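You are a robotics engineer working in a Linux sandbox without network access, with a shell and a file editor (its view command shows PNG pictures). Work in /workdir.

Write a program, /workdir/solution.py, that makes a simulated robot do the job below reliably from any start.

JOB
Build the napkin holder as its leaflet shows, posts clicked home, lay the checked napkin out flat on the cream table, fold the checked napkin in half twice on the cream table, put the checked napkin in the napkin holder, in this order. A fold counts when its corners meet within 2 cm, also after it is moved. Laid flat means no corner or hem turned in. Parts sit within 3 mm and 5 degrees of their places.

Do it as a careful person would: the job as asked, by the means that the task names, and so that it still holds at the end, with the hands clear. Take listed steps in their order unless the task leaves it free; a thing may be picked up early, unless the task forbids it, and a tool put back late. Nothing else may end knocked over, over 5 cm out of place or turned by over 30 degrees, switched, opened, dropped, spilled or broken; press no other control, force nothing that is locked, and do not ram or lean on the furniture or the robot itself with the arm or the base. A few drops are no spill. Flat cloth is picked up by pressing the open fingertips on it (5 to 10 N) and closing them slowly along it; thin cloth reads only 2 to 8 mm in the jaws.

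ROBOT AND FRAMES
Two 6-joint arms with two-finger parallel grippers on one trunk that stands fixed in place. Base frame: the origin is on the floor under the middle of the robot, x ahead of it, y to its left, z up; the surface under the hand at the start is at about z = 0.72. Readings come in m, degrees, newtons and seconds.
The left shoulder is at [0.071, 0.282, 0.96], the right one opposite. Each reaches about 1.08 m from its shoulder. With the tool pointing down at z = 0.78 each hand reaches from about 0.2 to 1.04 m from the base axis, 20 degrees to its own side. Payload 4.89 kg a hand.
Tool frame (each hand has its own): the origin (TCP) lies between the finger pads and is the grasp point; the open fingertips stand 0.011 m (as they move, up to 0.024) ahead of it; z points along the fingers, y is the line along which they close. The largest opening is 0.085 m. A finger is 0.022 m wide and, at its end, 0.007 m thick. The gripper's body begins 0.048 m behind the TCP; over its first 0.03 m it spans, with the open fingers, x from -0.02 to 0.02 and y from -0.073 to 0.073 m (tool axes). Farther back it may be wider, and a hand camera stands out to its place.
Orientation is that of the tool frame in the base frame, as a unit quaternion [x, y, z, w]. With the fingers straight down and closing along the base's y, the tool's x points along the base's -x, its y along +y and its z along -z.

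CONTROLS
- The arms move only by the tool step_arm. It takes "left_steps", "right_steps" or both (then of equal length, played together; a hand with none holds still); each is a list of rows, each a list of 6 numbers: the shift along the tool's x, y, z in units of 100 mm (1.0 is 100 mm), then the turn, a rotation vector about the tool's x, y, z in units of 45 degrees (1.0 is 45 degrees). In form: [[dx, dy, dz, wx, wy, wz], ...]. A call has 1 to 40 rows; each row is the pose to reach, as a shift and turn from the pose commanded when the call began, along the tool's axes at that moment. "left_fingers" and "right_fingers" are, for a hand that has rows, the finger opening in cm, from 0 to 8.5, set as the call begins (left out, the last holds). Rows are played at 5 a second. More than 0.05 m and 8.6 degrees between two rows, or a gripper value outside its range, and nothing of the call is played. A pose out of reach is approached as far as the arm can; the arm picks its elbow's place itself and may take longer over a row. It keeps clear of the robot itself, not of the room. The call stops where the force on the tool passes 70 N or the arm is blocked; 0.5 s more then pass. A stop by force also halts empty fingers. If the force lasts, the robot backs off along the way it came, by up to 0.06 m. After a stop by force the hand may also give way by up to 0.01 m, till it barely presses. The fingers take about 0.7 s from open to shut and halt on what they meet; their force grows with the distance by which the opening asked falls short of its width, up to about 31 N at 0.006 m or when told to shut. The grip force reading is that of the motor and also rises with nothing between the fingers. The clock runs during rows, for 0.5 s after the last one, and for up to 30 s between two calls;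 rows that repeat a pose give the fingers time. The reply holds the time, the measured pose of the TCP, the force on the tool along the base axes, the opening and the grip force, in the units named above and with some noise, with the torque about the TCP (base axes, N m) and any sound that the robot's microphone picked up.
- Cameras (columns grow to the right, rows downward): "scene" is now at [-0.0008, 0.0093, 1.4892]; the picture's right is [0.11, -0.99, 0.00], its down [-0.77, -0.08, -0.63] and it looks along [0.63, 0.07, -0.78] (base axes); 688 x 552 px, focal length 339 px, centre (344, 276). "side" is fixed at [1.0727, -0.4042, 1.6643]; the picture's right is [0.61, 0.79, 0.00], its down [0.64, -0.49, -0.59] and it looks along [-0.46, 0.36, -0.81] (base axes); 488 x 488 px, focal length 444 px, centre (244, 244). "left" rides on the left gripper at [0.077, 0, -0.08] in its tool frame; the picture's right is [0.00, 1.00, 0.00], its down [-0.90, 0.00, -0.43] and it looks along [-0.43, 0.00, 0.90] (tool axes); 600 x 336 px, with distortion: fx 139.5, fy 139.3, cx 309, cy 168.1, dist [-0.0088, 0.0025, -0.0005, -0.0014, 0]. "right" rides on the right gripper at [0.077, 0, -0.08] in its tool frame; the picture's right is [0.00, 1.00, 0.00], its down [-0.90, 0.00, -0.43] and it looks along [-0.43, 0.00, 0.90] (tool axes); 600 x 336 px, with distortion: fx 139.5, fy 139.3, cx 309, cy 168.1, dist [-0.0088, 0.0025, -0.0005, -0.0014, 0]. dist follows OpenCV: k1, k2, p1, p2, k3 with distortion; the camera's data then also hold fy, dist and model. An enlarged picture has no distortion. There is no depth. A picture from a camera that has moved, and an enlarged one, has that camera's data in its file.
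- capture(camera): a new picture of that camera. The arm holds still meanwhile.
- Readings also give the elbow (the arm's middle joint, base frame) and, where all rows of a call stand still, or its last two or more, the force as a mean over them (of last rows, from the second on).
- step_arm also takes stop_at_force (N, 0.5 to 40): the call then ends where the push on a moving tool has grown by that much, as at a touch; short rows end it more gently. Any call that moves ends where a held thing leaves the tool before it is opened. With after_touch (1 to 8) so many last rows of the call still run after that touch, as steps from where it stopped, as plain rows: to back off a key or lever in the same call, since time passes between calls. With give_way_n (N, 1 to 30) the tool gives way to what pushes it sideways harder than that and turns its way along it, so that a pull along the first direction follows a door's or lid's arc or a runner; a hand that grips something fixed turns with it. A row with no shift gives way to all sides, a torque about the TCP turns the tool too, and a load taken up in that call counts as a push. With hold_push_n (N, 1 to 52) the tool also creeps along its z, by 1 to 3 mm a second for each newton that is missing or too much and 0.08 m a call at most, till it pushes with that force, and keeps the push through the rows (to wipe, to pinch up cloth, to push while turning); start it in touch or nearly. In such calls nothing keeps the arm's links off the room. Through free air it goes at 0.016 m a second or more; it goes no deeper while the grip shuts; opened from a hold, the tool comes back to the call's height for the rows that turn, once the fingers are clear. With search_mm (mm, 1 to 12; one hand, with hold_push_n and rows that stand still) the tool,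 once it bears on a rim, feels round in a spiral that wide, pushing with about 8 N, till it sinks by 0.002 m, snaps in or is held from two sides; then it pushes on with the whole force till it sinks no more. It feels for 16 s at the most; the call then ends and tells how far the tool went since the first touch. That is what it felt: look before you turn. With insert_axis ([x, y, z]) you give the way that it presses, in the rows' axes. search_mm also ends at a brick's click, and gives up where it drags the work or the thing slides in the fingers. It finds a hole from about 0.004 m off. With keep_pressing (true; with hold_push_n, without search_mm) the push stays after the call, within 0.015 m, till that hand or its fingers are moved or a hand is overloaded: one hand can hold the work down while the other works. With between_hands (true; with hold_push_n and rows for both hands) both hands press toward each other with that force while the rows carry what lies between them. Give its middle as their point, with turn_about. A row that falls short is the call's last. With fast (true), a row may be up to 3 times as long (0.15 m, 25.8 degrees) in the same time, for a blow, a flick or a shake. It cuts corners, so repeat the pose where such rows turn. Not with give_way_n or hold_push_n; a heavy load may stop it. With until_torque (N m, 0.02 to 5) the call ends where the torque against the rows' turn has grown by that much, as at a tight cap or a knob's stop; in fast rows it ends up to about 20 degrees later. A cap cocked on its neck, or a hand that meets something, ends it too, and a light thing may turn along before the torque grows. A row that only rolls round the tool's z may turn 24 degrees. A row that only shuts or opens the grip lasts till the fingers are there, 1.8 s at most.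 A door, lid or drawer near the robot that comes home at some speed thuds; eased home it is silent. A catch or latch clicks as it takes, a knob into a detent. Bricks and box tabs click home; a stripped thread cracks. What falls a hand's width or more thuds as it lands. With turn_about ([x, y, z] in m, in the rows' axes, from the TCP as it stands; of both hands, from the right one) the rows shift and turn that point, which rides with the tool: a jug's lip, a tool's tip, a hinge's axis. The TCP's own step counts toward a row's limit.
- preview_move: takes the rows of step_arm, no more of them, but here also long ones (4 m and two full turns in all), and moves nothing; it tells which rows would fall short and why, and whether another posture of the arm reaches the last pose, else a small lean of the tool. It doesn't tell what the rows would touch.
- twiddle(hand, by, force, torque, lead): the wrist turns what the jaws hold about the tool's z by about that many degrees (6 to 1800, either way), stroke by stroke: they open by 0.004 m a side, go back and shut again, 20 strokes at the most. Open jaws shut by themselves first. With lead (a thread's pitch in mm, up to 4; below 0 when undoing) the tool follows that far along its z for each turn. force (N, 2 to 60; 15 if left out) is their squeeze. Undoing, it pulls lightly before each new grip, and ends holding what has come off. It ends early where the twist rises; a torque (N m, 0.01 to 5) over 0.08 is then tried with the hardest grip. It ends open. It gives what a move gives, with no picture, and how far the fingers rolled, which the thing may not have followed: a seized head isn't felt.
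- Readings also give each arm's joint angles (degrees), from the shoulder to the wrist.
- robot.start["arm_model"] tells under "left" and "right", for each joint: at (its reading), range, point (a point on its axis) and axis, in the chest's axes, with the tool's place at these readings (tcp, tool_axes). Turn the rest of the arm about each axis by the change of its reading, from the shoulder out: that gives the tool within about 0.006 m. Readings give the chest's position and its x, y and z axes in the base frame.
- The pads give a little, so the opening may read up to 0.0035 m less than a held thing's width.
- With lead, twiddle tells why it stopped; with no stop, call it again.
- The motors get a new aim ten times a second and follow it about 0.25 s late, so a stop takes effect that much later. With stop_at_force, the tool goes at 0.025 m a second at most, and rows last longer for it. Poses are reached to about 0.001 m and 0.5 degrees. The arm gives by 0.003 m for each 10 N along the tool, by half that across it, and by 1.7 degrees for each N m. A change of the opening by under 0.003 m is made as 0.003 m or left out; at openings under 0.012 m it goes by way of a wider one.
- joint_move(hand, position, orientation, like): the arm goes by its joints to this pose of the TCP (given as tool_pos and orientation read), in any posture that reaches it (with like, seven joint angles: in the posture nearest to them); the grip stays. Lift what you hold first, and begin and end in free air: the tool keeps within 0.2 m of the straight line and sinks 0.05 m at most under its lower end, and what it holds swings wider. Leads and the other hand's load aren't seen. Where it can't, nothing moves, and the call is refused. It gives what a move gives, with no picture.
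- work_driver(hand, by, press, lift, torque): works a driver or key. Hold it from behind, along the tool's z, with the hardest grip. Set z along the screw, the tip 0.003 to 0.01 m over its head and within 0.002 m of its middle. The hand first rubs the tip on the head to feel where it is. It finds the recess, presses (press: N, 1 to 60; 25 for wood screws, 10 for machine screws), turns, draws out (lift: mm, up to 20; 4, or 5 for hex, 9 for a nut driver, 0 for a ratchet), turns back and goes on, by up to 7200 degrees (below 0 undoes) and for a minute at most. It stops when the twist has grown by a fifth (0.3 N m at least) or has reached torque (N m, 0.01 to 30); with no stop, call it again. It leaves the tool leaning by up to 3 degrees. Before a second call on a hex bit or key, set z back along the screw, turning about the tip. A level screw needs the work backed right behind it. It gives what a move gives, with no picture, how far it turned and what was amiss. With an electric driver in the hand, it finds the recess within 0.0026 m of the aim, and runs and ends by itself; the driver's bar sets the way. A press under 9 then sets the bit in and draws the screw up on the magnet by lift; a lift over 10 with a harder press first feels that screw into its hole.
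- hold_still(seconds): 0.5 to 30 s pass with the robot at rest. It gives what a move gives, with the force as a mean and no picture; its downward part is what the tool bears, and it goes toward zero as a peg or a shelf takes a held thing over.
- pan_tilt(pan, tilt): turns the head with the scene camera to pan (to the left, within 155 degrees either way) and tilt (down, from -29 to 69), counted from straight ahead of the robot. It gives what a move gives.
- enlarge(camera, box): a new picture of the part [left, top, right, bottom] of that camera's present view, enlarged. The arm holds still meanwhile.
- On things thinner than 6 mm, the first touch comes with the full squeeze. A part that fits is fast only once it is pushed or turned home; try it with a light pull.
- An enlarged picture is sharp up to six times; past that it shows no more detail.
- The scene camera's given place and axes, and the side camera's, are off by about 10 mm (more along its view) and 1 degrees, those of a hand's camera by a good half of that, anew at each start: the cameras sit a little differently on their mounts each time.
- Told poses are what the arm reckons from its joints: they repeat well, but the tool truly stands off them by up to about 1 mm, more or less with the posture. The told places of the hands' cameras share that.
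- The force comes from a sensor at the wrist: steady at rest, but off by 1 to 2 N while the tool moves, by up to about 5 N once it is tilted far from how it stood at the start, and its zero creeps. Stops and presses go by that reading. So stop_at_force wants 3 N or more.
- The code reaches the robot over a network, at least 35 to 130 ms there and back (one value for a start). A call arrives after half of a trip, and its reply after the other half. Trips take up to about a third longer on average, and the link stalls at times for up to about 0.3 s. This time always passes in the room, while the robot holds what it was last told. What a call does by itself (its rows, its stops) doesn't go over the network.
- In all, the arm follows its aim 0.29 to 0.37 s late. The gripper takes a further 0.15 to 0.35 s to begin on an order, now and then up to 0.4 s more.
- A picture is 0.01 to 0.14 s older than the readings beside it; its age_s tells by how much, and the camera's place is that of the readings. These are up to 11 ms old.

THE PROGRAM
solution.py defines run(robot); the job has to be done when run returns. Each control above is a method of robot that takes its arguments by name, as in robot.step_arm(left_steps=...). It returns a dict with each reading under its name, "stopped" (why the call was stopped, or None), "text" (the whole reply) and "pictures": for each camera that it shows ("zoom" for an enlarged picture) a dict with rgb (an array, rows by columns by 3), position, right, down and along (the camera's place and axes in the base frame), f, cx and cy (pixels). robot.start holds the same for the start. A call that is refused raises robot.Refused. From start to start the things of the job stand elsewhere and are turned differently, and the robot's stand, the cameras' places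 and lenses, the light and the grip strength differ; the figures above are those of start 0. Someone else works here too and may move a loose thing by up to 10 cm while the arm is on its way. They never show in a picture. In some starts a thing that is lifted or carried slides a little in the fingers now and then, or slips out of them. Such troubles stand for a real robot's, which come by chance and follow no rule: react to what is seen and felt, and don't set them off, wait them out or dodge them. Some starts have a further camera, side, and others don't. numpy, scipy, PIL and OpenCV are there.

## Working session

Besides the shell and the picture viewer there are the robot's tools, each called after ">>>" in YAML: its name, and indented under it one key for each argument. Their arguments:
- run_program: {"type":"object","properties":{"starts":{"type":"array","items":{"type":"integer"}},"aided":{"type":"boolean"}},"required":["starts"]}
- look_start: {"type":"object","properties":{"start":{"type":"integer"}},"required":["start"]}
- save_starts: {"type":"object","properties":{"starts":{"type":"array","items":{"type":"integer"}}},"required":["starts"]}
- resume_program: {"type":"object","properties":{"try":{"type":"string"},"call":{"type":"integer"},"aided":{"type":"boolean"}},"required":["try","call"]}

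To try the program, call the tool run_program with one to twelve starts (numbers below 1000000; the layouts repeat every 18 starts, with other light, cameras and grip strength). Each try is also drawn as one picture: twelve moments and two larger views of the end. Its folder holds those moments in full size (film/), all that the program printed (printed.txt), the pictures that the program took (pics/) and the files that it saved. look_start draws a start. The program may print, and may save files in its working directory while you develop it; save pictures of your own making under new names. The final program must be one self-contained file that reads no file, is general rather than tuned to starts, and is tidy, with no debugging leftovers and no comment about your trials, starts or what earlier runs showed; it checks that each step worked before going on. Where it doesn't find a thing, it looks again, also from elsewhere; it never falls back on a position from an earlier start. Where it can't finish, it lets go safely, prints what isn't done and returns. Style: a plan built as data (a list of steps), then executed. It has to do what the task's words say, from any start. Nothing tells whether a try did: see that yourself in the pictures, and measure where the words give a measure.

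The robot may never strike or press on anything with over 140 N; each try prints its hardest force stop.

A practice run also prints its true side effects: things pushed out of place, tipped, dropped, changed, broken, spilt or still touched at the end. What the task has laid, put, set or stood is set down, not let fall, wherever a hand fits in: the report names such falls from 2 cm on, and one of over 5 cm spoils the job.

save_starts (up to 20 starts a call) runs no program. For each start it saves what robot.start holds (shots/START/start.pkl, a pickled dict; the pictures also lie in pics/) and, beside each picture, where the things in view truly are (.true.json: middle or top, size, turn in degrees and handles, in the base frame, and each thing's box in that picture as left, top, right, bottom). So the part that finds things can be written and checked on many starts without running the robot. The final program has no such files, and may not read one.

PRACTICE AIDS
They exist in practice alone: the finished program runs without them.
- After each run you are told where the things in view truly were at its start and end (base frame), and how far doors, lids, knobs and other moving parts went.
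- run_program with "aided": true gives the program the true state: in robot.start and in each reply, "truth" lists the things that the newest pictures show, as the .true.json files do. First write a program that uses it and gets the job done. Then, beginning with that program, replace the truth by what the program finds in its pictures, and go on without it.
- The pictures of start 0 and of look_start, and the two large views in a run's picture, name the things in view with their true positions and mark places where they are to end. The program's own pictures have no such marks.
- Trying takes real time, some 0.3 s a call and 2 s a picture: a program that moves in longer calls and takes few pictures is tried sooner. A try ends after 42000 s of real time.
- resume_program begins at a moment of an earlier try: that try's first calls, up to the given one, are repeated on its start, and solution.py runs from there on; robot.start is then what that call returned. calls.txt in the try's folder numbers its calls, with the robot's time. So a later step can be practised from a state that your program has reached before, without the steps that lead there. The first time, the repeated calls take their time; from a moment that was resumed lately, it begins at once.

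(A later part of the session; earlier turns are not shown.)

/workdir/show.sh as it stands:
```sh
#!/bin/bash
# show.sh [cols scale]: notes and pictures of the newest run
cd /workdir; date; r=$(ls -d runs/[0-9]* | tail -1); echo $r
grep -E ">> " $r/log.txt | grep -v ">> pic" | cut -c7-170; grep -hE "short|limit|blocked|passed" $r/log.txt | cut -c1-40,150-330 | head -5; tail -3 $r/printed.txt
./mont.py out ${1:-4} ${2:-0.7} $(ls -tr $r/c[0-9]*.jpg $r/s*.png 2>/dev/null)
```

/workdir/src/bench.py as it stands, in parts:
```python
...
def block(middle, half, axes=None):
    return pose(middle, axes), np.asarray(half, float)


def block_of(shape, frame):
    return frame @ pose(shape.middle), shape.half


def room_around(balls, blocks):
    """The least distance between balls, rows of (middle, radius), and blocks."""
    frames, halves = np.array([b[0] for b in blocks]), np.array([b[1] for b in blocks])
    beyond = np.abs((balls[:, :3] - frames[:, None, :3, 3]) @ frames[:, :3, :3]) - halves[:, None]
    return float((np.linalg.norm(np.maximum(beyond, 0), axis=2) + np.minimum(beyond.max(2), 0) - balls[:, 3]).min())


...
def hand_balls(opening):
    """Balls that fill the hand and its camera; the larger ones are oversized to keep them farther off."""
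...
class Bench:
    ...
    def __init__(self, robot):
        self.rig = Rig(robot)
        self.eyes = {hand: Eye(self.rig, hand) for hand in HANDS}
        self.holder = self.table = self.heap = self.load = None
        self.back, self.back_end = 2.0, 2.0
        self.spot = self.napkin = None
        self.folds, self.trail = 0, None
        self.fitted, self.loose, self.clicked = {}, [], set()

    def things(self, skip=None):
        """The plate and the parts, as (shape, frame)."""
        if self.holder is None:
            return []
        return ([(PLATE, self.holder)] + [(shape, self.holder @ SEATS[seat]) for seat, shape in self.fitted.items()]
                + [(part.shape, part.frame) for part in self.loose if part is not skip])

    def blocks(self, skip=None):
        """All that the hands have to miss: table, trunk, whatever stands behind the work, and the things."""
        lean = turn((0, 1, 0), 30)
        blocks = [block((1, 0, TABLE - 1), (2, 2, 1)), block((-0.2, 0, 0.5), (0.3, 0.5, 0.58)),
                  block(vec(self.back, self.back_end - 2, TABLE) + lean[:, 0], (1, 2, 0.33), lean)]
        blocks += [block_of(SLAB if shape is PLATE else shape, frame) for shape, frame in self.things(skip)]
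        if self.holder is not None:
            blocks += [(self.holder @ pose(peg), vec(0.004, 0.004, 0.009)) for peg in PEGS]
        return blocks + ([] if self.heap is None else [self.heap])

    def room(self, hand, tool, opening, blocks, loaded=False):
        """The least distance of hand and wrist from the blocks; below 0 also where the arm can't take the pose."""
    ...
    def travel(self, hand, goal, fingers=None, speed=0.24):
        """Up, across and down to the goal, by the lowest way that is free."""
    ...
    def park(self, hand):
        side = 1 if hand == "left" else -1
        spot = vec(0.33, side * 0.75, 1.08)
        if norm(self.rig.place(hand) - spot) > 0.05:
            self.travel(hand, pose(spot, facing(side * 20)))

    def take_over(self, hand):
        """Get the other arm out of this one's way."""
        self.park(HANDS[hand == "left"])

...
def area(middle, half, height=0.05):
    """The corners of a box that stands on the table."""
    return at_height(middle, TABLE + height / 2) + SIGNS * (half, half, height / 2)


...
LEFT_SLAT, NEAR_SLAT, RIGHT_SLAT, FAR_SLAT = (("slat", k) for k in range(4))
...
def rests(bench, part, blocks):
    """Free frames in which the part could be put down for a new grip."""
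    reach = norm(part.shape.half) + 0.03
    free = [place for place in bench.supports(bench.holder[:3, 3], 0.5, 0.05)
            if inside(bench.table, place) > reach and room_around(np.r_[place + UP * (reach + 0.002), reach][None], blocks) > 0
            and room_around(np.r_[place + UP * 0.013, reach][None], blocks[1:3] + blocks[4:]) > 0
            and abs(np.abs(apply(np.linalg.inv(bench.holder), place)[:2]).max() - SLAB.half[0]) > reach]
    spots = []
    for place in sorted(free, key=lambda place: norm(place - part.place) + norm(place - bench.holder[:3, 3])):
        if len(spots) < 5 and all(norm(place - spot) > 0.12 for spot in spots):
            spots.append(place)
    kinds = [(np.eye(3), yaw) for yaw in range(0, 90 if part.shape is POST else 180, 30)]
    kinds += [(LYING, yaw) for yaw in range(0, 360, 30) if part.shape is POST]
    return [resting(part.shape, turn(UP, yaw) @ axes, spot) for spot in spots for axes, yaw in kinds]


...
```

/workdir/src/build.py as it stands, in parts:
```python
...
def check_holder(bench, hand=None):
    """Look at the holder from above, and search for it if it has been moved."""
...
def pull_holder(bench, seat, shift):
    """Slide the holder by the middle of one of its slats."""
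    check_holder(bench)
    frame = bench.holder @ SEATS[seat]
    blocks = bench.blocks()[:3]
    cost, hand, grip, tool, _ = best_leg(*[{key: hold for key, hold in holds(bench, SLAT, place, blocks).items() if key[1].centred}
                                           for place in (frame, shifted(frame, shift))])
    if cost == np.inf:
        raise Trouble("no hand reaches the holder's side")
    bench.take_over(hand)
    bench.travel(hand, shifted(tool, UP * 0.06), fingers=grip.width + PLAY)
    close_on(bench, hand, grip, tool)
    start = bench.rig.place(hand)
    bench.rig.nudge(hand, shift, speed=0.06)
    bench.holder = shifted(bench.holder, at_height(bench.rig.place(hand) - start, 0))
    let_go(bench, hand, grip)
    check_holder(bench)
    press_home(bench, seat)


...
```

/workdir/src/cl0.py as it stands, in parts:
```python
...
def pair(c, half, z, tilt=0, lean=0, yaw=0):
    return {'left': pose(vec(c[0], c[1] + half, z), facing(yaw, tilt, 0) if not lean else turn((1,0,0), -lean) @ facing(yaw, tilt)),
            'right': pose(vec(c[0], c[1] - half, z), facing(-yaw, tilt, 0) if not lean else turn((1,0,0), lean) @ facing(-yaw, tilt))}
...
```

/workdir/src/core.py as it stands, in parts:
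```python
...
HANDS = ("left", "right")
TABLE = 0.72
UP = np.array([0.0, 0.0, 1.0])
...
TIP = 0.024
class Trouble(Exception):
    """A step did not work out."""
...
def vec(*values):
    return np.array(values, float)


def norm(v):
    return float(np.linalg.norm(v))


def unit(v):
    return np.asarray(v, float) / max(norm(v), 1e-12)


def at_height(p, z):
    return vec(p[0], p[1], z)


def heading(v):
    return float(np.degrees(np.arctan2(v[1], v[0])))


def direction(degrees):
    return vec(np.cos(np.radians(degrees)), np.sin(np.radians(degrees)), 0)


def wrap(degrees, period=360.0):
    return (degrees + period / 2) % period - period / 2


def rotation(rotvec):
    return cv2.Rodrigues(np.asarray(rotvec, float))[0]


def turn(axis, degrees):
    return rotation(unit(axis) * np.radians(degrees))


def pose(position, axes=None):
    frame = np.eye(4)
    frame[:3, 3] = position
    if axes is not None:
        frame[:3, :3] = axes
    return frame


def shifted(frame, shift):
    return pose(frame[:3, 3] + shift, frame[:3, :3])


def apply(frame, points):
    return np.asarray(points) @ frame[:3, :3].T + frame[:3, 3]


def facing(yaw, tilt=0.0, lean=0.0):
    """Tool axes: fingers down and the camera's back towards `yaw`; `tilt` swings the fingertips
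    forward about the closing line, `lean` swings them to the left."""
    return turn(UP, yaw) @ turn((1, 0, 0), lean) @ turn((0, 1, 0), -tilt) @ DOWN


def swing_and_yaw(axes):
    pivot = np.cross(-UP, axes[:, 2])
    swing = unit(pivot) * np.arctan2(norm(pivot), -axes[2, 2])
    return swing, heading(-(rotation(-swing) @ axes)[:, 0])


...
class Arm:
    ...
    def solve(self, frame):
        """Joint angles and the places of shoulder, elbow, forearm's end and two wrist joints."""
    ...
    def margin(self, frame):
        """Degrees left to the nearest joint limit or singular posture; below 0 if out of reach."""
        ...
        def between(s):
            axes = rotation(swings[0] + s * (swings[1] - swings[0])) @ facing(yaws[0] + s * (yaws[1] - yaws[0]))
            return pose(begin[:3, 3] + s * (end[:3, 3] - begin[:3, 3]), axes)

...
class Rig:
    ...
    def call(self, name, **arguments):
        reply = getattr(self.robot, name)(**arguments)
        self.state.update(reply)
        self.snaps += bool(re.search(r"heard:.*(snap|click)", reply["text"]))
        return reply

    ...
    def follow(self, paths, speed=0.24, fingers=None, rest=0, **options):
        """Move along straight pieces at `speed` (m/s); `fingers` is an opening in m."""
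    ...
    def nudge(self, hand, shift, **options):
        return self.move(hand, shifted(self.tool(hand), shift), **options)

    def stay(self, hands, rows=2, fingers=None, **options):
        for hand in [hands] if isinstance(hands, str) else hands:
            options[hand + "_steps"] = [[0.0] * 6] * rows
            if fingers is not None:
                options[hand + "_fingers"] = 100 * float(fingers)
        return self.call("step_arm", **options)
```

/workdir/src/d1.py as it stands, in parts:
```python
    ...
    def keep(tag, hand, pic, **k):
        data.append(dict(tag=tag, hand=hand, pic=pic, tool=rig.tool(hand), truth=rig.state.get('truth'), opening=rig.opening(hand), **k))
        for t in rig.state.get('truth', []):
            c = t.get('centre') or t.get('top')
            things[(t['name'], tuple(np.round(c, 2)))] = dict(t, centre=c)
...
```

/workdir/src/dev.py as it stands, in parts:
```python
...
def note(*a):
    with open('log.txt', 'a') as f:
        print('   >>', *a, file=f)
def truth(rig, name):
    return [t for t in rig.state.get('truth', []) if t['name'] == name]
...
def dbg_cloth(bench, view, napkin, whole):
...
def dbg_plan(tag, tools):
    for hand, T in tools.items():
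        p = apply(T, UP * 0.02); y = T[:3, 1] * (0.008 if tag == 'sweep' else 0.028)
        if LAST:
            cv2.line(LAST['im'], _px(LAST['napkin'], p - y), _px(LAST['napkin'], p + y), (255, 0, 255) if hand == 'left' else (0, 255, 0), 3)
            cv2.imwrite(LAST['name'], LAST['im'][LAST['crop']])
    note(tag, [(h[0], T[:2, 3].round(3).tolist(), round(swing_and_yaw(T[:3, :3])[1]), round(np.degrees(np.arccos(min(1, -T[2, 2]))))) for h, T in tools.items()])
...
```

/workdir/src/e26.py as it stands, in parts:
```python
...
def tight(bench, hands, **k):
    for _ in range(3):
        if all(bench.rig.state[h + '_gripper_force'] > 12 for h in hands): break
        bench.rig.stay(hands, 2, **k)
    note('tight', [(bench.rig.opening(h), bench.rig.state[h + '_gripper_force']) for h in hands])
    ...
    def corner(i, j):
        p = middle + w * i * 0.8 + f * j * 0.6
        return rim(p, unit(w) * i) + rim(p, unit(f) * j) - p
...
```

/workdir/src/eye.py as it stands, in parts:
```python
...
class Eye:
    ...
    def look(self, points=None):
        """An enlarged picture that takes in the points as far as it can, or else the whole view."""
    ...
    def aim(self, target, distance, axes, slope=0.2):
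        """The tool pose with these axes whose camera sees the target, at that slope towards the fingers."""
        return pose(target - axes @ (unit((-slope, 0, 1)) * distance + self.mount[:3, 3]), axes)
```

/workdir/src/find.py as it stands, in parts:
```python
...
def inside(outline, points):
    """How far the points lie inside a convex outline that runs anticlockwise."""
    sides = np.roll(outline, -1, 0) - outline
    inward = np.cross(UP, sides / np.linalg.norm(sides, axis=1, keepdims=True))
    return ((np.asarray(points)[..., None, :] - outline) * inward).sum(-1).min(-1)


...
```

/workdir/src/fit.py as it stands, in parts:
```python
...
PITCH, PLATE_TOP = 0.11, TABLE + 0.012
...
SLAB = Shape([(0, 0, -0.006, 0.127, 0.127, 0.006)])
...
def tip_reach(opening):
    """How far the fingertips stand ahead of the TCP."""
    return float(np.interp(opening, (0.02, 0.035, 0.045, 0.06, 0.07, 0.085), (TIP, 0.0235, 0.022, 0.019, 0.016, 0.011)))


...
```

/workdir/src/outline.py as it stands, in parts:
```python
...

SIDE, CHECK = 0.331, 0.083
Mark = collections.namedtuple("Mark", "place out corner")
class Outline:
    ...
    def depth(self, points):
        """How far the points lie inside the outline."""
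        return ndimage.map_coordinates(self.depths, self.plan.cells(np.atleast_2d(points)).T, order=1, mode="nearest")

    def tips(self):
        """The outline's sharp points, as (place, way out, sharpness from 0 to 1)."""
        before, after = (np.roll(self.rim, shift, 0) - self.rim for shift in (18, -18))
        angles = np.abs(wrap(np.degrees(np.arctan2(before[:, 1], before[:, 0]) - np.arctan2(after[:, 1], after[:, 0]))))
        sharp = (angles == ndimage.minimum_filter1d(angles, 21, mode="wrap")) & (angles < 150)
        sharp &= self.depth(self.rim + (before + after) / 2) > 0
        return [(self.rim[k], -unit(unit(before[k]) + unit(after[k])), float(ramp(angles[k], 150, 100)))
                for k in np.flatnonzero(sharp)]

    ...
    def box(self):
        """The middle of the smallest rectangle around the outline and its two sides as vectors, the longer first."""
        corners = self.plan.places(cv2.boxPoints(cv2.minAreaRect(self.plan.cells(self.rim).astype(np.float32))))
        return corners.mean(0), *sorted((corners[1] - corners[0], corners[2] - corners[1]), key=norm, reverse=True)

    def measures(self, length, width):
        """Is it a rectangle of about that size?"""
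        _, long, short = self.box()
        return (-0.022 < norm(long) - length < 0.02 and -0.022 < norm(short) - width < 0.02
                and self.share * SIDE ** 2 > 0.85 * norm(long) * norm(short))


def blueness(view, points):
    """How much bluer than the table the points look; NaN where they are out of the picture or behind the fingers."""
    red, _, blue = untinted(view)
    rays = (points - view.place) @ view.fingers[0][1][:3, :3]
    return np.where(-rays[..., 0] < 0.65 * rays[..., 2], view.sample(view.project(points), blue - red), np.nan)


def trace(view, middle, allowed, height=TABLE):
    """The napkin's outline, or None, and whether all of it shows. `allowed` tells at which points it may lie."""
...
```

```bash
cd /workdir && cp src/cloth.py tmp/cloth_old.py && cp src/fold.py tmp/fold_052.py && cat > src/hands.py <<'E'


# ---------------------------------------------------------------- hands on cloth

AHEAD, LEFT = vec(1, 0, 0), vec(0, 1, 0)
SIDES = {"left": 1, "right": -1}
PUSH = 6


def look_down(bench, middle, distance, half=None):
    """A picture from as straight above the place as either hand's camera can get."""
    options, blocks = [], bench.blocks()
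    for hand, yaw, lean in itertools.product(HANDS, (0, 90, -90, 170, -170), range(0, 60, 10)):
        root = bench.rig.arms[hand].root
        axes = turn(direction(heading(middle - root) - 90), lean) @ facing(yaw)
        tool = bench.eyes[hand].aim(middle, distance, axes, 0.07)
        if bench.room(hand, tool, 0.085, blocks) > 0.02:
            options.append((lean + abs(yaw) / 40 + 3 * norm(middle - root), hand, tool))
    if not options:
        raise Trouble("no camera gets over that place")
    _, hand, tool = min(options, key=lambda option: option[0])
    bench.take_over(hand)
    bench.travel(hand, tool, fingers=0.085)
    return bench.eyes[hand].look(None if half is None else area(middle, half, 0))


def on_holder(bench, points, margin):
    return np.abs(apply(np.linalg.inv(bench.holder), points)[..., :2]).max(-1) < SLAB.half[0] + margin


def see_napkin(bench):
    """The napkin's outline on the table; where it is not all in view, the camera follows it or searches."""
    places = [bench.spot + LEFT * y for y in (0, 0.3, -0.3, -0.6)]
    middle, distance = bench.napkin if bench.napkin is not None else places[1], 0.46

    def allowed(points):
        hidden = (points[..., 0] > bench.back + 0.01) & (points[..., 1] < bench.back_end - 0.03)
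        return (inside(bench.table, points) > -0.02) & ~on_holder(bench, points, 0.005) & ~hidden

    for _ in range(6):
        view = look_down(bench, middle, distance, 0.55 * distance)
        napkin, whole = trace(view, middle, allowed)
        dbg_cloth(bench, view, napkin, whole)
        if whole and norm(napkin.middle - middle) < 0.12:
            bench.napkin = at_height(napkin.middle, TABLE)
            return napkin
        if napkin is None and not places:
            break
        middle = places.pop(0) if napkin is None else at_height(napkin.middle, TABLE)
        distance = min(distance + 0.04, 0.56)
    raise Trouble("the napkin does not show on the table")


def touching(point, axes, opening=0.0):
    """The tool pose whose fingertips stand over the point, with their lowest edge at its height."""
    drop = 0.011 * abs(axes[2, 0]) + (opening / 2 + 0.007) * abs(axes[2, 1])
    return pose(point + UP * drop - axes[:, 2] * tip_reach(opening), axes)


def leaning(way, degrees):
    """The turn that swings the fingertips back against that way."""
    return turn(direction(heading(way) + 90), degrees)


Jaw = collections.namedtuple("Jaw", "tip into side lean")


def jaw_pose(jaw, opening=0.0, height=0.002):
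    """The pose of a hand that leans over the table and points along `into`, with its lower fingertip at `tip`.
    Its camera is on its right for side 1 and on its left for side -1."""
    axes = leaning(-jaw.into, jaw.lean) @ facing(heading(jaw.into) + 90 * jaw.side)
    upper = axes[:, 1] * np.sign(axes[2, 1])
    return pose(at_height(jaw.tip, TABLE + height) + upper * (opening / 2 + 0.007) - axes[:, 2] * tip_reach(opening), axes)


def fingertips(bench, hand):
    return apply(bench.rig.tool(hand), UP * tip_reach(bench.rig.opening(hand)))


def reaching(bench, hand, point, axes, opening=0.0):
    """Like touching, with the tool swung out of these axes as little as the arm needs."""
    arm = bench.rig.arms[hand]
    pivot = direction(heading(point - arm.root) - 90)
    tools = [touching(point, turn(pivot, swing) @ axes, opening) for swing in (0, 10, -10, 20, -20, 30, 40, 50, 60)]
    return next((tool for tool in tools if arm.margin(tool) > 9), max(tools, key=arm.margin))


def contacts(bench, hand, point, across, yaw, opening):
    """The poses, cheapest first with their cost, that put both fingertips on the table about the point, to close
    along `across`; `yaw` is the turn of the hand that is preferred."""
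    found, arm, blocks = [], bench.rig.arms[hand], bench.blocks()[1:]
    for side, tilt in itertools.product((90, -90), (0, 15, -15, 28, -28, 40, -40)):
        axes = facing(heading(across) + side, tilt)
        tool = touching(at_height(point - axes[:, 0] * 0.011 * np.sign(tilt), TABLE), axes, opening)
        if min(bench.room(hand, shifted(tool, shift), 0.06, blocks) for shift in (across * 0.03, -across * 0.03, UP * 0.1)) > 0:
            found.append((abs(tilt) / 20 + (abs(arm.yaw(tool) - yaw) / 100) ** 2 + max(0, 12 - arm.margin(tool)) / 8, tool))
    return sorted(found, key=lambda contact: contact[0])


def apart(bench, tools, openings=(0.06, 0.06)):
    """The least distance between the two hands and arms in these poses."""
    balls = []
    for (hand, tool), opening in zip(tools.items(), openings):
        own, joints = hand_balls(opening), bench.rig.arms[hand].solve(tool)[1]
        links = np.linspace(joints[:-1], joints[1:], 5).reshape(-1, 3)
        balls.append(np.r_[np.c_[apply(tool, own[:, :3]), own[:, 3]], np.c_[links, np.full(len(links), 0.062)]])
    first, second = balls[0][:, None], balls[1]
    return (np.linalg.norm((first - second)[..., :3], axis=2) - (first + second)[..., 3]).min()


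def ease(bench, moments, blocks):
    """How easily the hands get through the moments, each a (pose, opening) by hand: 1 is ample, 0 too tight."""
    least = 1.0
    for moment in moments:
        for hand, (tool, opening) in moment.items():
            least = min(least, (bench.rig.arms[hand].margin(tool) - 4) / 14, bench.room(hand, tool, opening, blocks) / 0.012)
        if least <= 0:
            return 0.0
        if len(moment) == 2:
            tools, openings = zip(*moment.values())
            least = min(least, apart(bench, dict(zip(moment, tools)), openings) / 0.008)
    return max(least, 0.0)


def both_contacts(bench, points, acrosses, opening):
    """The cheapest pair of contacts for the two hands, with their cameras outside, as (cost, tools)."""
    turned = heading(points[0] - points[1]) - 90
    options = [contacts(bench, hand, point, across, turned - 90 * SIDES[hand], opening)[:4]
               for hand, point, across in zip(HANDS, points, acrosses)]
    for left, right in sorted(itertools.product(*options), key=lambda pair: pair[0][0] + pair[1][0]):
        tools = dict(zip(HANDS, (left[1], right[1])))
        if all(apart(bench, {hand: shifted(tools[hand], -across * drag) for hand, across in zip(HANDS, acrosses)}) > 0.014
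               for drag in (0, opening / 2)):
            return left[0] + right[0], tools
    return np.inf, None


def hover(bench, tools, opening):
    """Bring one hand or both to 0.1 m over these poses."""
    rig = bench.rig
    if len(tools) == 1:
        bench.take_over(*tools)
    else:
        across = unit(at_height((tools["left"] - tools["right"])[:3, 3], 0))
        for hand in sorted(HANDS, key=lambda hand: abs(rig.place(hand)[1])):
            waiting = apply(tools[hand], UP * TIP) + across * 0.08 * SIDES[hand] + UP * 0.14
            bench.travel(hand, reaching(bench, hand, waiting, tools[hand][:3, :3]), fingers=opening)
    for hand, tool in tools.items():
        bench.travel(hand, shifted(tool, UP * 0.1), fingers=opening)


def check_unmoved(bench, hand, napkin):
    """Make sure, from close by, that the napkin still lies as it was seen."""
    view, rim = bench.eyes[hand].look(napkin.rim), napkin.rim[::5]
    rim = rim[np.linalg.norm(rim - fingertips(bench, hand), axis=1) < 0.22]
    inward = np.array([unit(napkin.middle - point) for point in rim])
    within, beyond = blueness(view, rim + inward * 0.018), blueness(view, rim - inward * 0.022)
    wrong = np.sum(within < 0.1) + np.sum(beyond > 0.35)
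    note('unmoved', wrong, np.isfinite(within).sum())
    if wrong > 0.25 * np.isfinite(within).sum() + 2:
        raise Trouble("the napkin is no longer where it was")


def press_on(bench, tools):
    """Lower the fingertips from above these poses till they press on the cloth."""
    rig = bench.rig
    rig.follow({hand: [shifted(tool, UP * 0.025)] for hand, tool in tools.items()}, speed=0.12)
    rig.follow({hand: [shifted(tool, UP * 0.002)] for hand, tool in tools.items()}, speed=0.025, stop_at_force=6)
    rig.stay(list(tools), 4, hold_push_n=PUSH)


def holding(bench, hand):
    return 0.0007 < bench.rig.opening(hand) < 0.018


def pinch(bench, tools, drags):
    """Pinch the cloth up; while it shuts, each hand moves by its drag."""
    rig = bench.rig
    press_on(bench, tools)
    longest = max(norm(drag) for drag in drags.values())
    rig.follow({hand: [shifted(rig.tool(hand), drags[hand])] for hand in tools}, speed=max(longest / 4, 0.001),
               rest=1, fingers=0.008, hold_push_n=PUSH)
    rig.stay(list(tools), 3, fingers=0)
    note('pinch', [(rig.opening(hand), rig.state[hand + '_gripper_force']) for hand in tools])
    if not all(holding(bench, hand) for hand in tools):
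        release(bench, list(tools), 0.06, UP * 0.012, UP * 0.1)
        raise Trouble("the fingers did not catch the cloth")


def release(bench, hands, opening, *shifts):
    """Open the fingers and draw them off the cloth."""
    rig = bench.rig
    rig.stay(hands, 4, fingers=opening)
    rig.follow({hand: [shifted(rig.tool(hand), shift) for shift in shifts] for hand in hands}, speed=0.1)


def glide(bench, stops, speed, **options):
    """Move through the stops, each a tool pose by hand, and make sure that the hands arrive."""
    reply = bench.rig.follow({hand: [stop[hand] for stop in stops] for hand in stops[0]}, speed=speed, **options)
    if reply["stopped"] or any(norm(bench.rig.place(hand) - tool[:3, 3]) > 0.01 for hand, tool in stops[-1].items()):
        raise Trouble(f"the hands did not get there: {reply['stopped']}")


def carry(bench, stops, speed):
    """Move the cloth through the stops."""
    glide(bench, stops, speed)
    if not all(holding(bench, hand) for hand in stops[0]):
        raise Trouble("the cloth has slipped from the fingers")


def abreast(bench, middle, half, bearing, axes, opening=0.0):
    """Poses for hands that hold the cloth at `half` from the middle, on a line of that bearing; `axes` is by hand."""
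    flare = (len(axes) - 1) * max(0, 0.095 - half) * 330
    return {hand: reaching(bench, hand, middle + direction(bearing) * half * SIDES[hand],
                           leaning(direction(bearing), flare * SIDES[hand]) @ axes[hand], opening) for hand in axes}


def held_line(bench, hands):
    """The middle, on the table, of what the hands hold, half their distance and the bearing of the line between."""
    first, last = (at_height(fingertips(bench, hand), TABLE) for hand in (hands[0], hands[-1]))
    return (first + last) / 2, norm(first - last) / 2, heading(first - last)


def draw_taut(bench, bearing, most):
    """Move the hands apart, each by `most` at most, till the cloth pulls; tells half the distance to keep."""
    rig, before = bench.rig, held_line(bench, HANDS)[1]
    rig.follow({hand: [shifted(rig.tool(hand), direction(bearing) * side * most)] for hand, side in SIDES.items()},
               speed=0.025, stop_at_force=3)
    note('span', round(2 * before, 3), round(2 * held_line(bench, HANDS)[1], 3))
    return max(before, held_line(bench, HANDS)[1] - 0.0035)


def free_hands(bench):
    """Lay whatever cloth the hands still hold on the free spot, let go and draw the hands back."""
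    rig = bench.rig
    hands = [hand for hand in HANDS if holding(bench, hand)]
    crossed = rig.place("left")[1] - rig.place("right")[1] < 0.08
    if hands and (crossed or max(fingertips(bench, hand)[2] for hand in hands) < TABLE + 0.06):
        rig.stay(hands, 4, fingers=0.022)
        hands = []
    for hand in sorted(set(HANDS) - set(hands), key=lambda hand: -rig.place(hand)[0]):
        if rig.place(hand)[2] < TABLE + 0.15:
            rig.nudge(hand, UP * 0.03 - rig.tool(hand)[:3, 2] * 0.04, speed=0.1)
        bench.park(hand)
    if hands:
        middle, half, bearing = held_line(bench, hands)
        axes, height = {hand: facing(rig.arms[hand].yaw(rig.tool(hand))) for hand in hands}, 0.42
        for place in (middle + UP * height, bench.spot + vec(-0.12, 0, height), bench.spot + vec(0.08, 0, 0.02)):
            rig.follow({hand: [tool] for hand, tool in abreast(bench, place, half, bearing, axes, 0.06).items()}, speed=0.15)
        release(bench, hands, 0.06, UP * 0.12)
        bench.napkin, bench.trail = bench.spot, -AHEAD
E
cat > src/fold.py <<'E'


# ---------------------------------------------------------------- folding the napkin

FOLD_BITE, GAPE, SLIT = 0.06, 0.08, 0.007
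LANDING = ((-0.17, 0.19, 0), (-0.16, 0.15, 0), (-0.065, 0.112, 0), (0.02, 0.028, 20), (0.05, 0.008, 35))


def fold_line(bench, napkin):
    """Poses for the two hands near the ends of the napkin's middle line, or None."""
    around = napkin.corners - napkin.corners.mean(0)
    first = int(np.argmax(around @ (LEFT - AHEAD)))
    step = int(np.sign(np.cross(around[1], around[0])[2]))
    near_left, far_left, far_right, near_right = (napkin.corners[(first + step * k) % 4] for k in range(4))
    hems = unit(far_left - near_left), unit(far_right - near_right)
    # The half that lands underneath loses a little in the bend, so it gets a little more.
    ends = (near_left + far_left) / 2 + hems[0] * 0.006, (near_right + far_right) / 2 + hems[1] * 0.006
    inward = unit(ends[1] - ends[0]) * 0.03
    return both_contacts(bench, (ends[0] + inward, ends[1] - inward), hems, FOLD_BITE)[1]


def fold_once(bench):
    """Pinch up the middle line, so that the halves hang together, and draw them onto the table towards the robot."""
    napkin = see_napkin(bench)
    tools = fold_line(bench, napkin) if napkin.flat else None
    if tools is None:
        bench.folds = -1
        raise Trouble("the napkin no longer lies flat within reach")
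    dbg_plan('fold', tools)
    hover(bench, tools, FOLD_BITE)
    check_unmoved(bench, "left", napkin)
    bench.folds = -1
    pinch(bench, tools, {hand: np.zeros(3) for hand in HANDS})
    start, half, bearing = held_line(bench, HANDS)
    axes = {hand: facing(-90 * side) for hand, side in SIDES.items()}
    carry(bench, [abreast(bench, start + UP * 0.19, half, bearing, {hand: turn(UP, bearing - 90) @ axes[hand] for hand in HANDS})], 0.12)
    half = draw_taut(bench, bearing, 0.012)
    carry(bench, [abreast(bench, bench.strip - AHEAD * s + UP * z, half, 90, {hand: leaning(-AHEAD, lean) @ axes[hand] for hand in HANDS})
                  for s, z, lean in LANDING], 0.1)
    release(bench, HANDS, 0.02, vec(-0.035, 0, 0.02), vec(-0.05, 0, 0.1))
    bench.napkin, bench.trail = bench.strip, AHEAD
    bench.seen = see_napkin(bench)
    if not bench.seen.measures(SIDE, SIDE / 2):
        raise Trouble("the halves do not meet")
    bench.folds = 1


def page_turn(jaw, height, corner, target, way, lean):
    """Poses that turn the held corner over onto the target, like a book's page, and end at that lean."""
    def mirrored(v):
        return v - 2 * way * (v @ way)

    start = jaw_pose(jaw, 0, height)
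    end = jaw_pose(Jaw(target + mirrored(jaw.tip - corner), mirrored(jaw.into), -jaw.side, lean), 0, 0.009)
    (swing, yaw), (last_swing, _) = (swing_and_yaw(tool[:3, :3]) for tool in (start, end))
    turned = -2 * wrap(heading(jaw.into) - heading(way))
    first, last = (apply(tool, UP * TIP) for tool in (start, end))
    stops = []
    for share in np.arange(3, 21) / 20:
        axes = rotation(swing + share * (last_swing - swing)) @ facing(yaw + share * turned)
        tip = first + (last - first) * (1 - np.cos(np.pi * share)) / 2 + UP * (0.112 - height / 2) * np.sin(np.pi * share)
        stops.append(pose(tip - axes[:, 2] * TIP, axes))
    return stops


class Turnover:
    """The poses that turn one end of the halved napkin onto the other. The `lifter` pinches that end's folded corner
    up; the `slider` gets a finger under the raised hems and slides along them to the open corner. The corners are,
    in turn: the folded one that moves, the one where it lands, the open one beside that and the open one that moves."""

    def __init__(self, bench, corners, lean):
        folded, far_folded, far_open, loose = corners
        way, along, across = unit(far_folded + far_open - folded - loose), unit(far_folded - folded), unit(loose - folded)
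        sense = int(np.sign(np.cross(way, across)[2]))
        self.lifter, self.slider = HANDS[::-sense]
        self.way, self.end = way, (3 * (far_folded + far_open) + folded + loose) / 8

        edge = folded + along * 0.021
        pinches = [touching(edge + across * 0.005, facing(heading(across) + 90 * sense, tilt), 0.044) for tilt in (0, 10, 20, 30)]
        self.drag = across * 0.021
        self.pinch = next((tool for tool in pinches if bench.rig.arms[self.lifter].margin(shifted(tool, self.drag + UP * 0.1)) > 12), pinches[-1])
        # Raising the corner takes up cloth, so the hand gives way inward and the rest lies still.
        slack = along * 0.011 + across * 0.004
        held = Jaw(edge + across * 0.024 + slack, turn(UP, 2 * sense) @ across, sense, 56)
        self.lifted = jaw_pose(held, 0, 0.04)

        into = turn(UP, -9 * sense) @ along
        outside, under, aside = (Jaw(folded + slack + across * a + along * b, into, sense, 57)
                                 for a, b in ((0.04, -0.04), (0.04, 0.025), (0.06, 0.025)))
        self.entry = [jaw_pose(jaw, GAPE) for jaw in (outside, under, aside)]
        self.narrowing = [(opening, jaw_pose(aside._replace(lean=54), opening, height)) for opening, height in ((0.042, 0.005), (SLIT, 0.011))]
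        loose = loose + across * 0.008 + along * 0.003
        grip = Jaw(loose - across * 0.019 + along * 0.029, into, sense, 54)
        self.corner = jaw_pose(grip, SLIT, 0.011)
        self.turn = [{self.lifter: first, self.slider: second} for first, second in
                     zip(page_turn(held, 0.04, folded + slack, far_folded, way, 48), page_turn(grip, 0.013, loose, far_open, way, lean))]

        self.opened = {hand: shifted(tool, tool[:3, 1] * np.sign(tool[2, 1]) * 0.008) for hand, tool in self.turn[-1].items()}
        self.drawn = {hand: shifted(tool, -tool[:3, 2] * 0.02 - unit(at_height(tool[:3, 2], 0)) * 0.02) for hand, tool in self.opened.items()}
        upright = facing(bench.rig.arms[self.slider].yaw(self.drawn[self.slider]))
        self.leaving = [reaching(bench, self.slider, far_open - way * s + UP * z, upright) for s, z in ((0, 0.1), (0.3, 0.22))]

    def moments(self):
        lifter, slider = self.lifter, self.slider
        yield {hand: (tool, 0.02) for hand, tool in self.drawn.items()}
        yield {lifter: (shifted(self.pinch, self.drag + UP * 0.1), 0.044)}
        for tool in [shifted(self.entry[0], UP * 0.08)] + self.entry[:2]:
            yield {lifter: (self.lifted, 0.01), slider: (tool, GAPE)}
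        yield {lifter: (self.lifted, 0.01), slider: (self.corner, SLIT)}
        for stop in self.turn[1::4]:
            yield {hand: (tool, 0.01) for hand, tool in stop.items()}
        yield {lifter: (self.drawn[lifter], 0.02), slider: (self.leaving[0], 0.02)}


def best_turnover(bench, corners, blocks):
    """The turn with the best ease and lean, as (merit, turnover); the merit is 0 if the hands can't do it."""
    options = [Turnover(bench, corners, lean) for lean in (42, 32, 22)]
    merits = [ease(bench, option.moments(), blocks) * worth for option, worth in zip(options, (1, 0.85, 0.6))]
    return max(merits), options[int(np.argmax(merits))]


def strip_corners(napkin, sense):
    """The corners of the halved napkin, as Turnover takes them; sense 1 turns its left end, -1 its right end."""
    middle, long, short = napkin.box()
    way, across = -long * np.sign(long[1]) * sense / 2, short * np.sign(short[0]) / 2
    corners = []
    for a, b in ((-1, -1), (1, -1), (1, 1), (-1, 1)):
        point = middle + way * a * 0.82 + across * b * 0.65
        corners.append(at_height(napkin.edge(point, way * a) + napkin.edge(point, across * b) - point, TABLE))
    return corners


def fold_again(bench):
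    """Take one end of the halved napkin by both its corners and turn it over onto the other end."""
    rig, napkin, bench.seen = bench.rig, bench.seen or see_napkin(bench), None
    merit, plan = max((best_turnover(bench, strip_corners(napkin, sense), bench.blocks()[1:]) for sense in (1, -1)),
                      key=lambda option: option[0])
    note('turnover', round(merit, 2), plan.slider, np.array(strip_corners(napkin, 1))[:, :2].round(4).tolist())
    if not merit or not napkin.measures(SIDE, SIDE / 2):
        bench.folds = -1
        raise Trouble("the napkin no longer lies folded within reach")
    lifter, slider = plan.lifter, plan.slider
    hover(bench, {lifter: plan.pinch}, 0.044)
    check_unmoved(bench, lifter, napkin)
    pinch(bench, {lifter: plan.pinch}, {lifter: plan.drag})
    carry(bench, [{lifter: plan.lifted}], 0.05)
    bench.travel(slider, shifted(plan.entry[0], UP * 0.08 - plan.way * 0.03), fingers=GAPE)
    glide(bench, [{slider: shifted(plan.entry[0], UP * 0.01)}], 0.1)
    glide(bench, [{slider: tool} for tool in plan.entry], 0.04, stop_at_force=12)
    dbg_hands(bench, 'under', [slider])
    for opening, tool in plan.narrowing:
        glide(bench, [{slider: rig.tool(slider)}, {slider: tool}], 0.05, fingers=opening)
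    dbg_hands(bench, 'narrow', [slider])
    glide(bench, [{slider: plan.corner}], 0.04)
    rig.stay(slider, 3, fingers=0)
    dbg_hands(bench, 'shut', [slider])
    if not holding(bench, slider):
        carry(bench, [{lifter: shifted(plan.lifted, -UP * 0.02)}], 0.05)
        raise Trouble("the fingers did not catch the hems")
    bench.folds = -1
    carry(bench, plan.turn, 0.12)
    dbg_hands(bench, 'down', [slider])
    rig.follow({hand: [tool] for hand, tool in plan.opened.items()}, speed=0.02, rest=2, fingers=0.018)
    glide(bench, [plan.drawn], 0.05)
    glide(bench, [{slider: tool} for tool in plan.leaving], 0.2)
    bench.park(slider)
    bench.napkin, bench.trail = plan.end, plan.way
    bench.seen = see_napkin(bench)
    if not bench.seen.measures(SIDE / 2, SIDE / 2):
        raise Trouble("the quarters do not meet")
    bench.folds = 2


# ---------------------------------------------------------------- putting it away

SCOOP = 0.04
OVER_WALL = ((-0.165, 0.22, 15), (-0.16, 0.185, 15), (-0.12, 0.13, 25), (-0.06, 0.078, 35), (-0.02, 0.045, 32),
             (0.03, 0.027, 24), (0.062, 0.02, 12))


def scoop_poses(napkin, trail, side):
    """The poses before and under the napkin's last fold, which lies opposite to the way `trail`."""
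    middle, *sides = napkin.box()
    into = max(sides, key=lambda side: abs(side @ trail))
    into = unit(into) * np.sign(into @ trail)
    edge = napkin.edge(middle + AHEAD * 0.012, -into)
    return [jaw_pose(Jaw(edge + into * depth, into, side, 52), SCOOP, 0.0015) for depth in (-0.03, 0.014)]


def lay_in_poses(bench, hand, holder, way, side):
    """The poses that draw the hanging napkin that way over the holder's side and into it."""
    middle = at_height(holder[:3, 3], TABLE)
    return [reaching(bench, hand, middle + way * s + UP * z, leaning(way, lean) @ facing(heading(way) + 90 * side))
            for s, z, lean in OVER_WALL]


def best_stowing(bench, napkin):
    """The best way to put the napkin in, as (merit, hand, scoop's side, way, side when laying, holder's shift)."""
    options, fixed = [], bench.blocks()[1:]
    nearer = LEFT * (napkin.rim[:, 1].min() - bench.holder[1, 3] - SLAB.half[0] - 0.035)
    for hand, side in itertools.product(HANDS, (1, -1)):
        arm, scoop = bench.rig.arms[hand], scoop_poses(napkin, bench.trail, side)
        first = ease(bench, [{hand: (tool, SCOOP)} for tool in scoop + [shifted(scoop[0], UP * 0.12)]], fixed)
        for shift, k, last_side in itertools.product((0 * nearer, nearer), range(4), (1, -1)) if first else ():
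            way = direction(heading(bench.holder[:3, 0]) + 90 * k)
            tools = lay_in_poses(bench, hand, shifted(bench.holder, shift), way, last_side)
            askew = max(abs(tool[2, 0]) for tool in tools[1:])
            twist = abs(arm.yaw(tools[0]) - arm.yaw(scoop[1]))
            merit = min(first, ease(bench, [{hand: (tool, 0.005)} for tool in tools], bench.fixtures()[1:]))
            options.append((merit / (1 + 5 * askew + twist / 200 + 0.3 * shift.any()), hand, side, way, last_side, shift))
    return max(options, key=lambda option: option[0], default=(0,) + (None,) * 5)


def see_into_holder(bench):
    """The outline of the napkin in the holder, or None."""
    view = look_down(bench, bench.holder[:3, 3], 0.36, 0.17)
    napkin, _ = trace(view, bench.holder[:3, 3], lambda points: on_holder(bench, points, 0.08), PLATE_TOP + 0.008)
    dbg_cloth(bench, view, napkin, True)
    return napkin


def put_away(bench):
    """Take the napkin by its last fold, with one finger underneath so that all layers are held, and lay it in."""
    rig, napkin, bench.seen = bench.rig, bench.seen or see_napkin(bench), None
    check_holder(bench)
    merit, hand, side, way, last_side, shift = best_stowing(bench, napkin)
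    note('stowing', round(merit, 2), hand, side, way, last_side, shift)
    if not merit or not napkin.measures(SIDE / 2, SIDE / 2):
        bench.folds = -1
        raise Trouble("the napkin no longer lies folded within reach")
    if shift.any():
        pull_holder(bench, RIGHT_SLAT, shift)
        way = direction(heading(way) + wrap(heading(bench.holder[:3, 0]) - heading(way), 90))
    before, under = scoop_poses(napkin, bench.trail, side)
    hover(bench, {hand: before}, SCOOP)
    check_unmoved(bench, hand, napkin)
    glide(bench, [{hand: shifted(before, UP * 0.01)}], 0.1)
    glide(bench, [{hand: before}, {hand: under}], 0.03)
    rig.stay(hand, 4, fingers=0)
    dbg_hands(bench, 'scooped', [hand])
    if not holding(bench, hand):
        raise Trouble("the fingers did not catch the fold")
    bench.folds = -1
    start, out = held_line(bench, [hand])[0], -unit(at_height(under[:3, 2], 0))
    axes = facing(rig.arms[hand].yaw(under))
    carry(bench, [{hand: reaching(bench, hand, start + out * s + UP * z, leaning(out, lean) @ axes)}
                  for s, z, lean in ((-0.005, 0.06, 42), (-0.05, 0.14, 25), (-0.07, 0.23, 15))], 0.1)
    dbg_hands(bench, 'hang', [hand])
    carry(bench, [{hand: tool} for tool in lay_in_poses(bench, hand, bench.holder, way, last_side)], 0.1)
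    dbg_hands(bench, 'in', [hand])
    release(bench, [hand], 0.02, way * 0.012 + UP * 0.04, way * 0.012 + UP * 0.12)
    bench.napkin = at_height(bench.holder[:3, 3], TABLE)
    napkin = see_into_holder(bench)
    if napkin is None or not on_holder(bench, napkin.rim, -0.015).all():
        raise Trouble("the napkin does not lie in the holder")
    bench.folds = 2
E
python3 - <<'E'
import re
p='/workdir/src/bench.py'; s=open(p).read()
old=s[s.index('    def blocks(self, skip=None):'):s.index('        blocks += [block_of(SLAB')]
new='''    def fixtures(self):
        """The table, the robot's stand and trunk, and whatever stands behind the work and beside the table."""
        lean = turn((0, 1, 0), 30)
        blocks = [block((1, 0, TABLE - 1), (2, 2, 1)), block((-0.1, 0, 0.4), (0.28, 0.7, 0.4)), block((-0.2, 0, 0.5), (0.25, 0.06, 1)),
                  block(vec(self.back, self.back_end - 2, TABLE) + lean[:, 0], (1, 2, 0.33), lean)]
        if self.table is not None:
            (near, _, _), (far, left, _) = self.table.min(0), self.table.max(0)
            blocks += [block((near + 1, left + 1.12, TABLE), (1, 1, 0.2)), block((far + 1.01, 0, TABLE + 1.11), (1, 3, 1))]
        return blocks

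    def blocks(self, skip=None):
        """All that the hands have to miss: the fixtures and the things."""
        blocks = self.fixtures()
'''
s=s.replace(old,new)
s=s.replace("self.spot = self.napkin = None\n        self.folds, self.trail = 0, None","self.spot = self.strip = self.napkin = self.seen = None\n        self.folds, self.trail = 0, None")
s=s.replace("room_around(np.r_[place + UP * 0.013, reach][None], blocks[1:3] + blocks[4:]) > 0","room_around(np.r_[place + UP * 0.013, reach][None], blocks[1:plate] + blocks[plate + 1:]) > 0")
s=s.replace("    reach = norm(part.shape.half) + 0.03\n","    reach, plate = norm(part.shape.half) + 0.03, len(bench.fixtures())\n")
open(p,'w').write(s)
p='/workdir/src/build.py'; s=open(p).read()
s=s.replace("blocks = bench.blocks()[:3]","blocks = bench.fixtures()")
open(p,'w').write(s)
p='/workdir/src/outline.py'; s=open(p).read()
s=s.replace("SIDE, CHECK = 0.331, 0.083","SIDE, CHECK, BLUR = 0.331, 0.083, 0.0035")
s=s.replace('''    def tips(self):''','''    def edge(self, point, way):
        """Where the cloth ends on the way from the point."""
        ray = point + np.outer(np.arange(0, SIDE, 0.001), unit(way))
        return ray[np.argmax(self.depth(ray) < 0)] - unit(way) * BLUR

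    def tips(self):''')
open(p,'w').write(s)
p='/workdir/src/dev.py'; s=open(p).read()
s+='''def dbg_hands(bench, tag, hands, box=(195, 90, 425, 280)):
    if not DETAIL: return
    for h in hands:
        pic = bench.rig.call('enlarge', camera=h, box=list(box))['pictures']['zoom']
        cv2.imwrite(f's{bench.rig.n:03d}{h[0]}_{tag}.jpg', pic['rgb'][:, 60:-60, ::-1])
        t = truth(bench.rig, 'checked napkin')
        if t:
            c = np.array(t[0]['own_corners']); k = apply(np.linalg.inv(bench.rig.tool(h)), c) * 1000
            note(tag, 'o', bench.rig.opening(h), ((c - (0, 0, TABLE)) * 1000).round().astype(int).tolist(), 'd', [round(1000 * norm(c[i] - c[j])) for i, j in ((0, 1), (1, 2), (2, 3), (3, 0), (0, 2), (1, 3))], 'tool', k[np.linalg.norm(k, axis=1) < 50].round().astype(int).tolist())
DETAIL = True
'''
open(p,'w').write(s)
E
sed -i 's/\$r\/s\*.png/$r\/s[0-9]*.*/; s/cut -c7-170/cut -c7-230/' show.sh; grep -n "blocks\[" src/bench.py src/build.py
```

```text
src/bench.py:220:                    + max(0, 0.012 - bench.room(hand, tool, opening, blocks[1:])) * 80)
src/bench.py:237:            and room_around(np.r_[place + UP * 0.013, reach][None], blocks[1:plate] + blocks[plate + 1:]) > 0
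```

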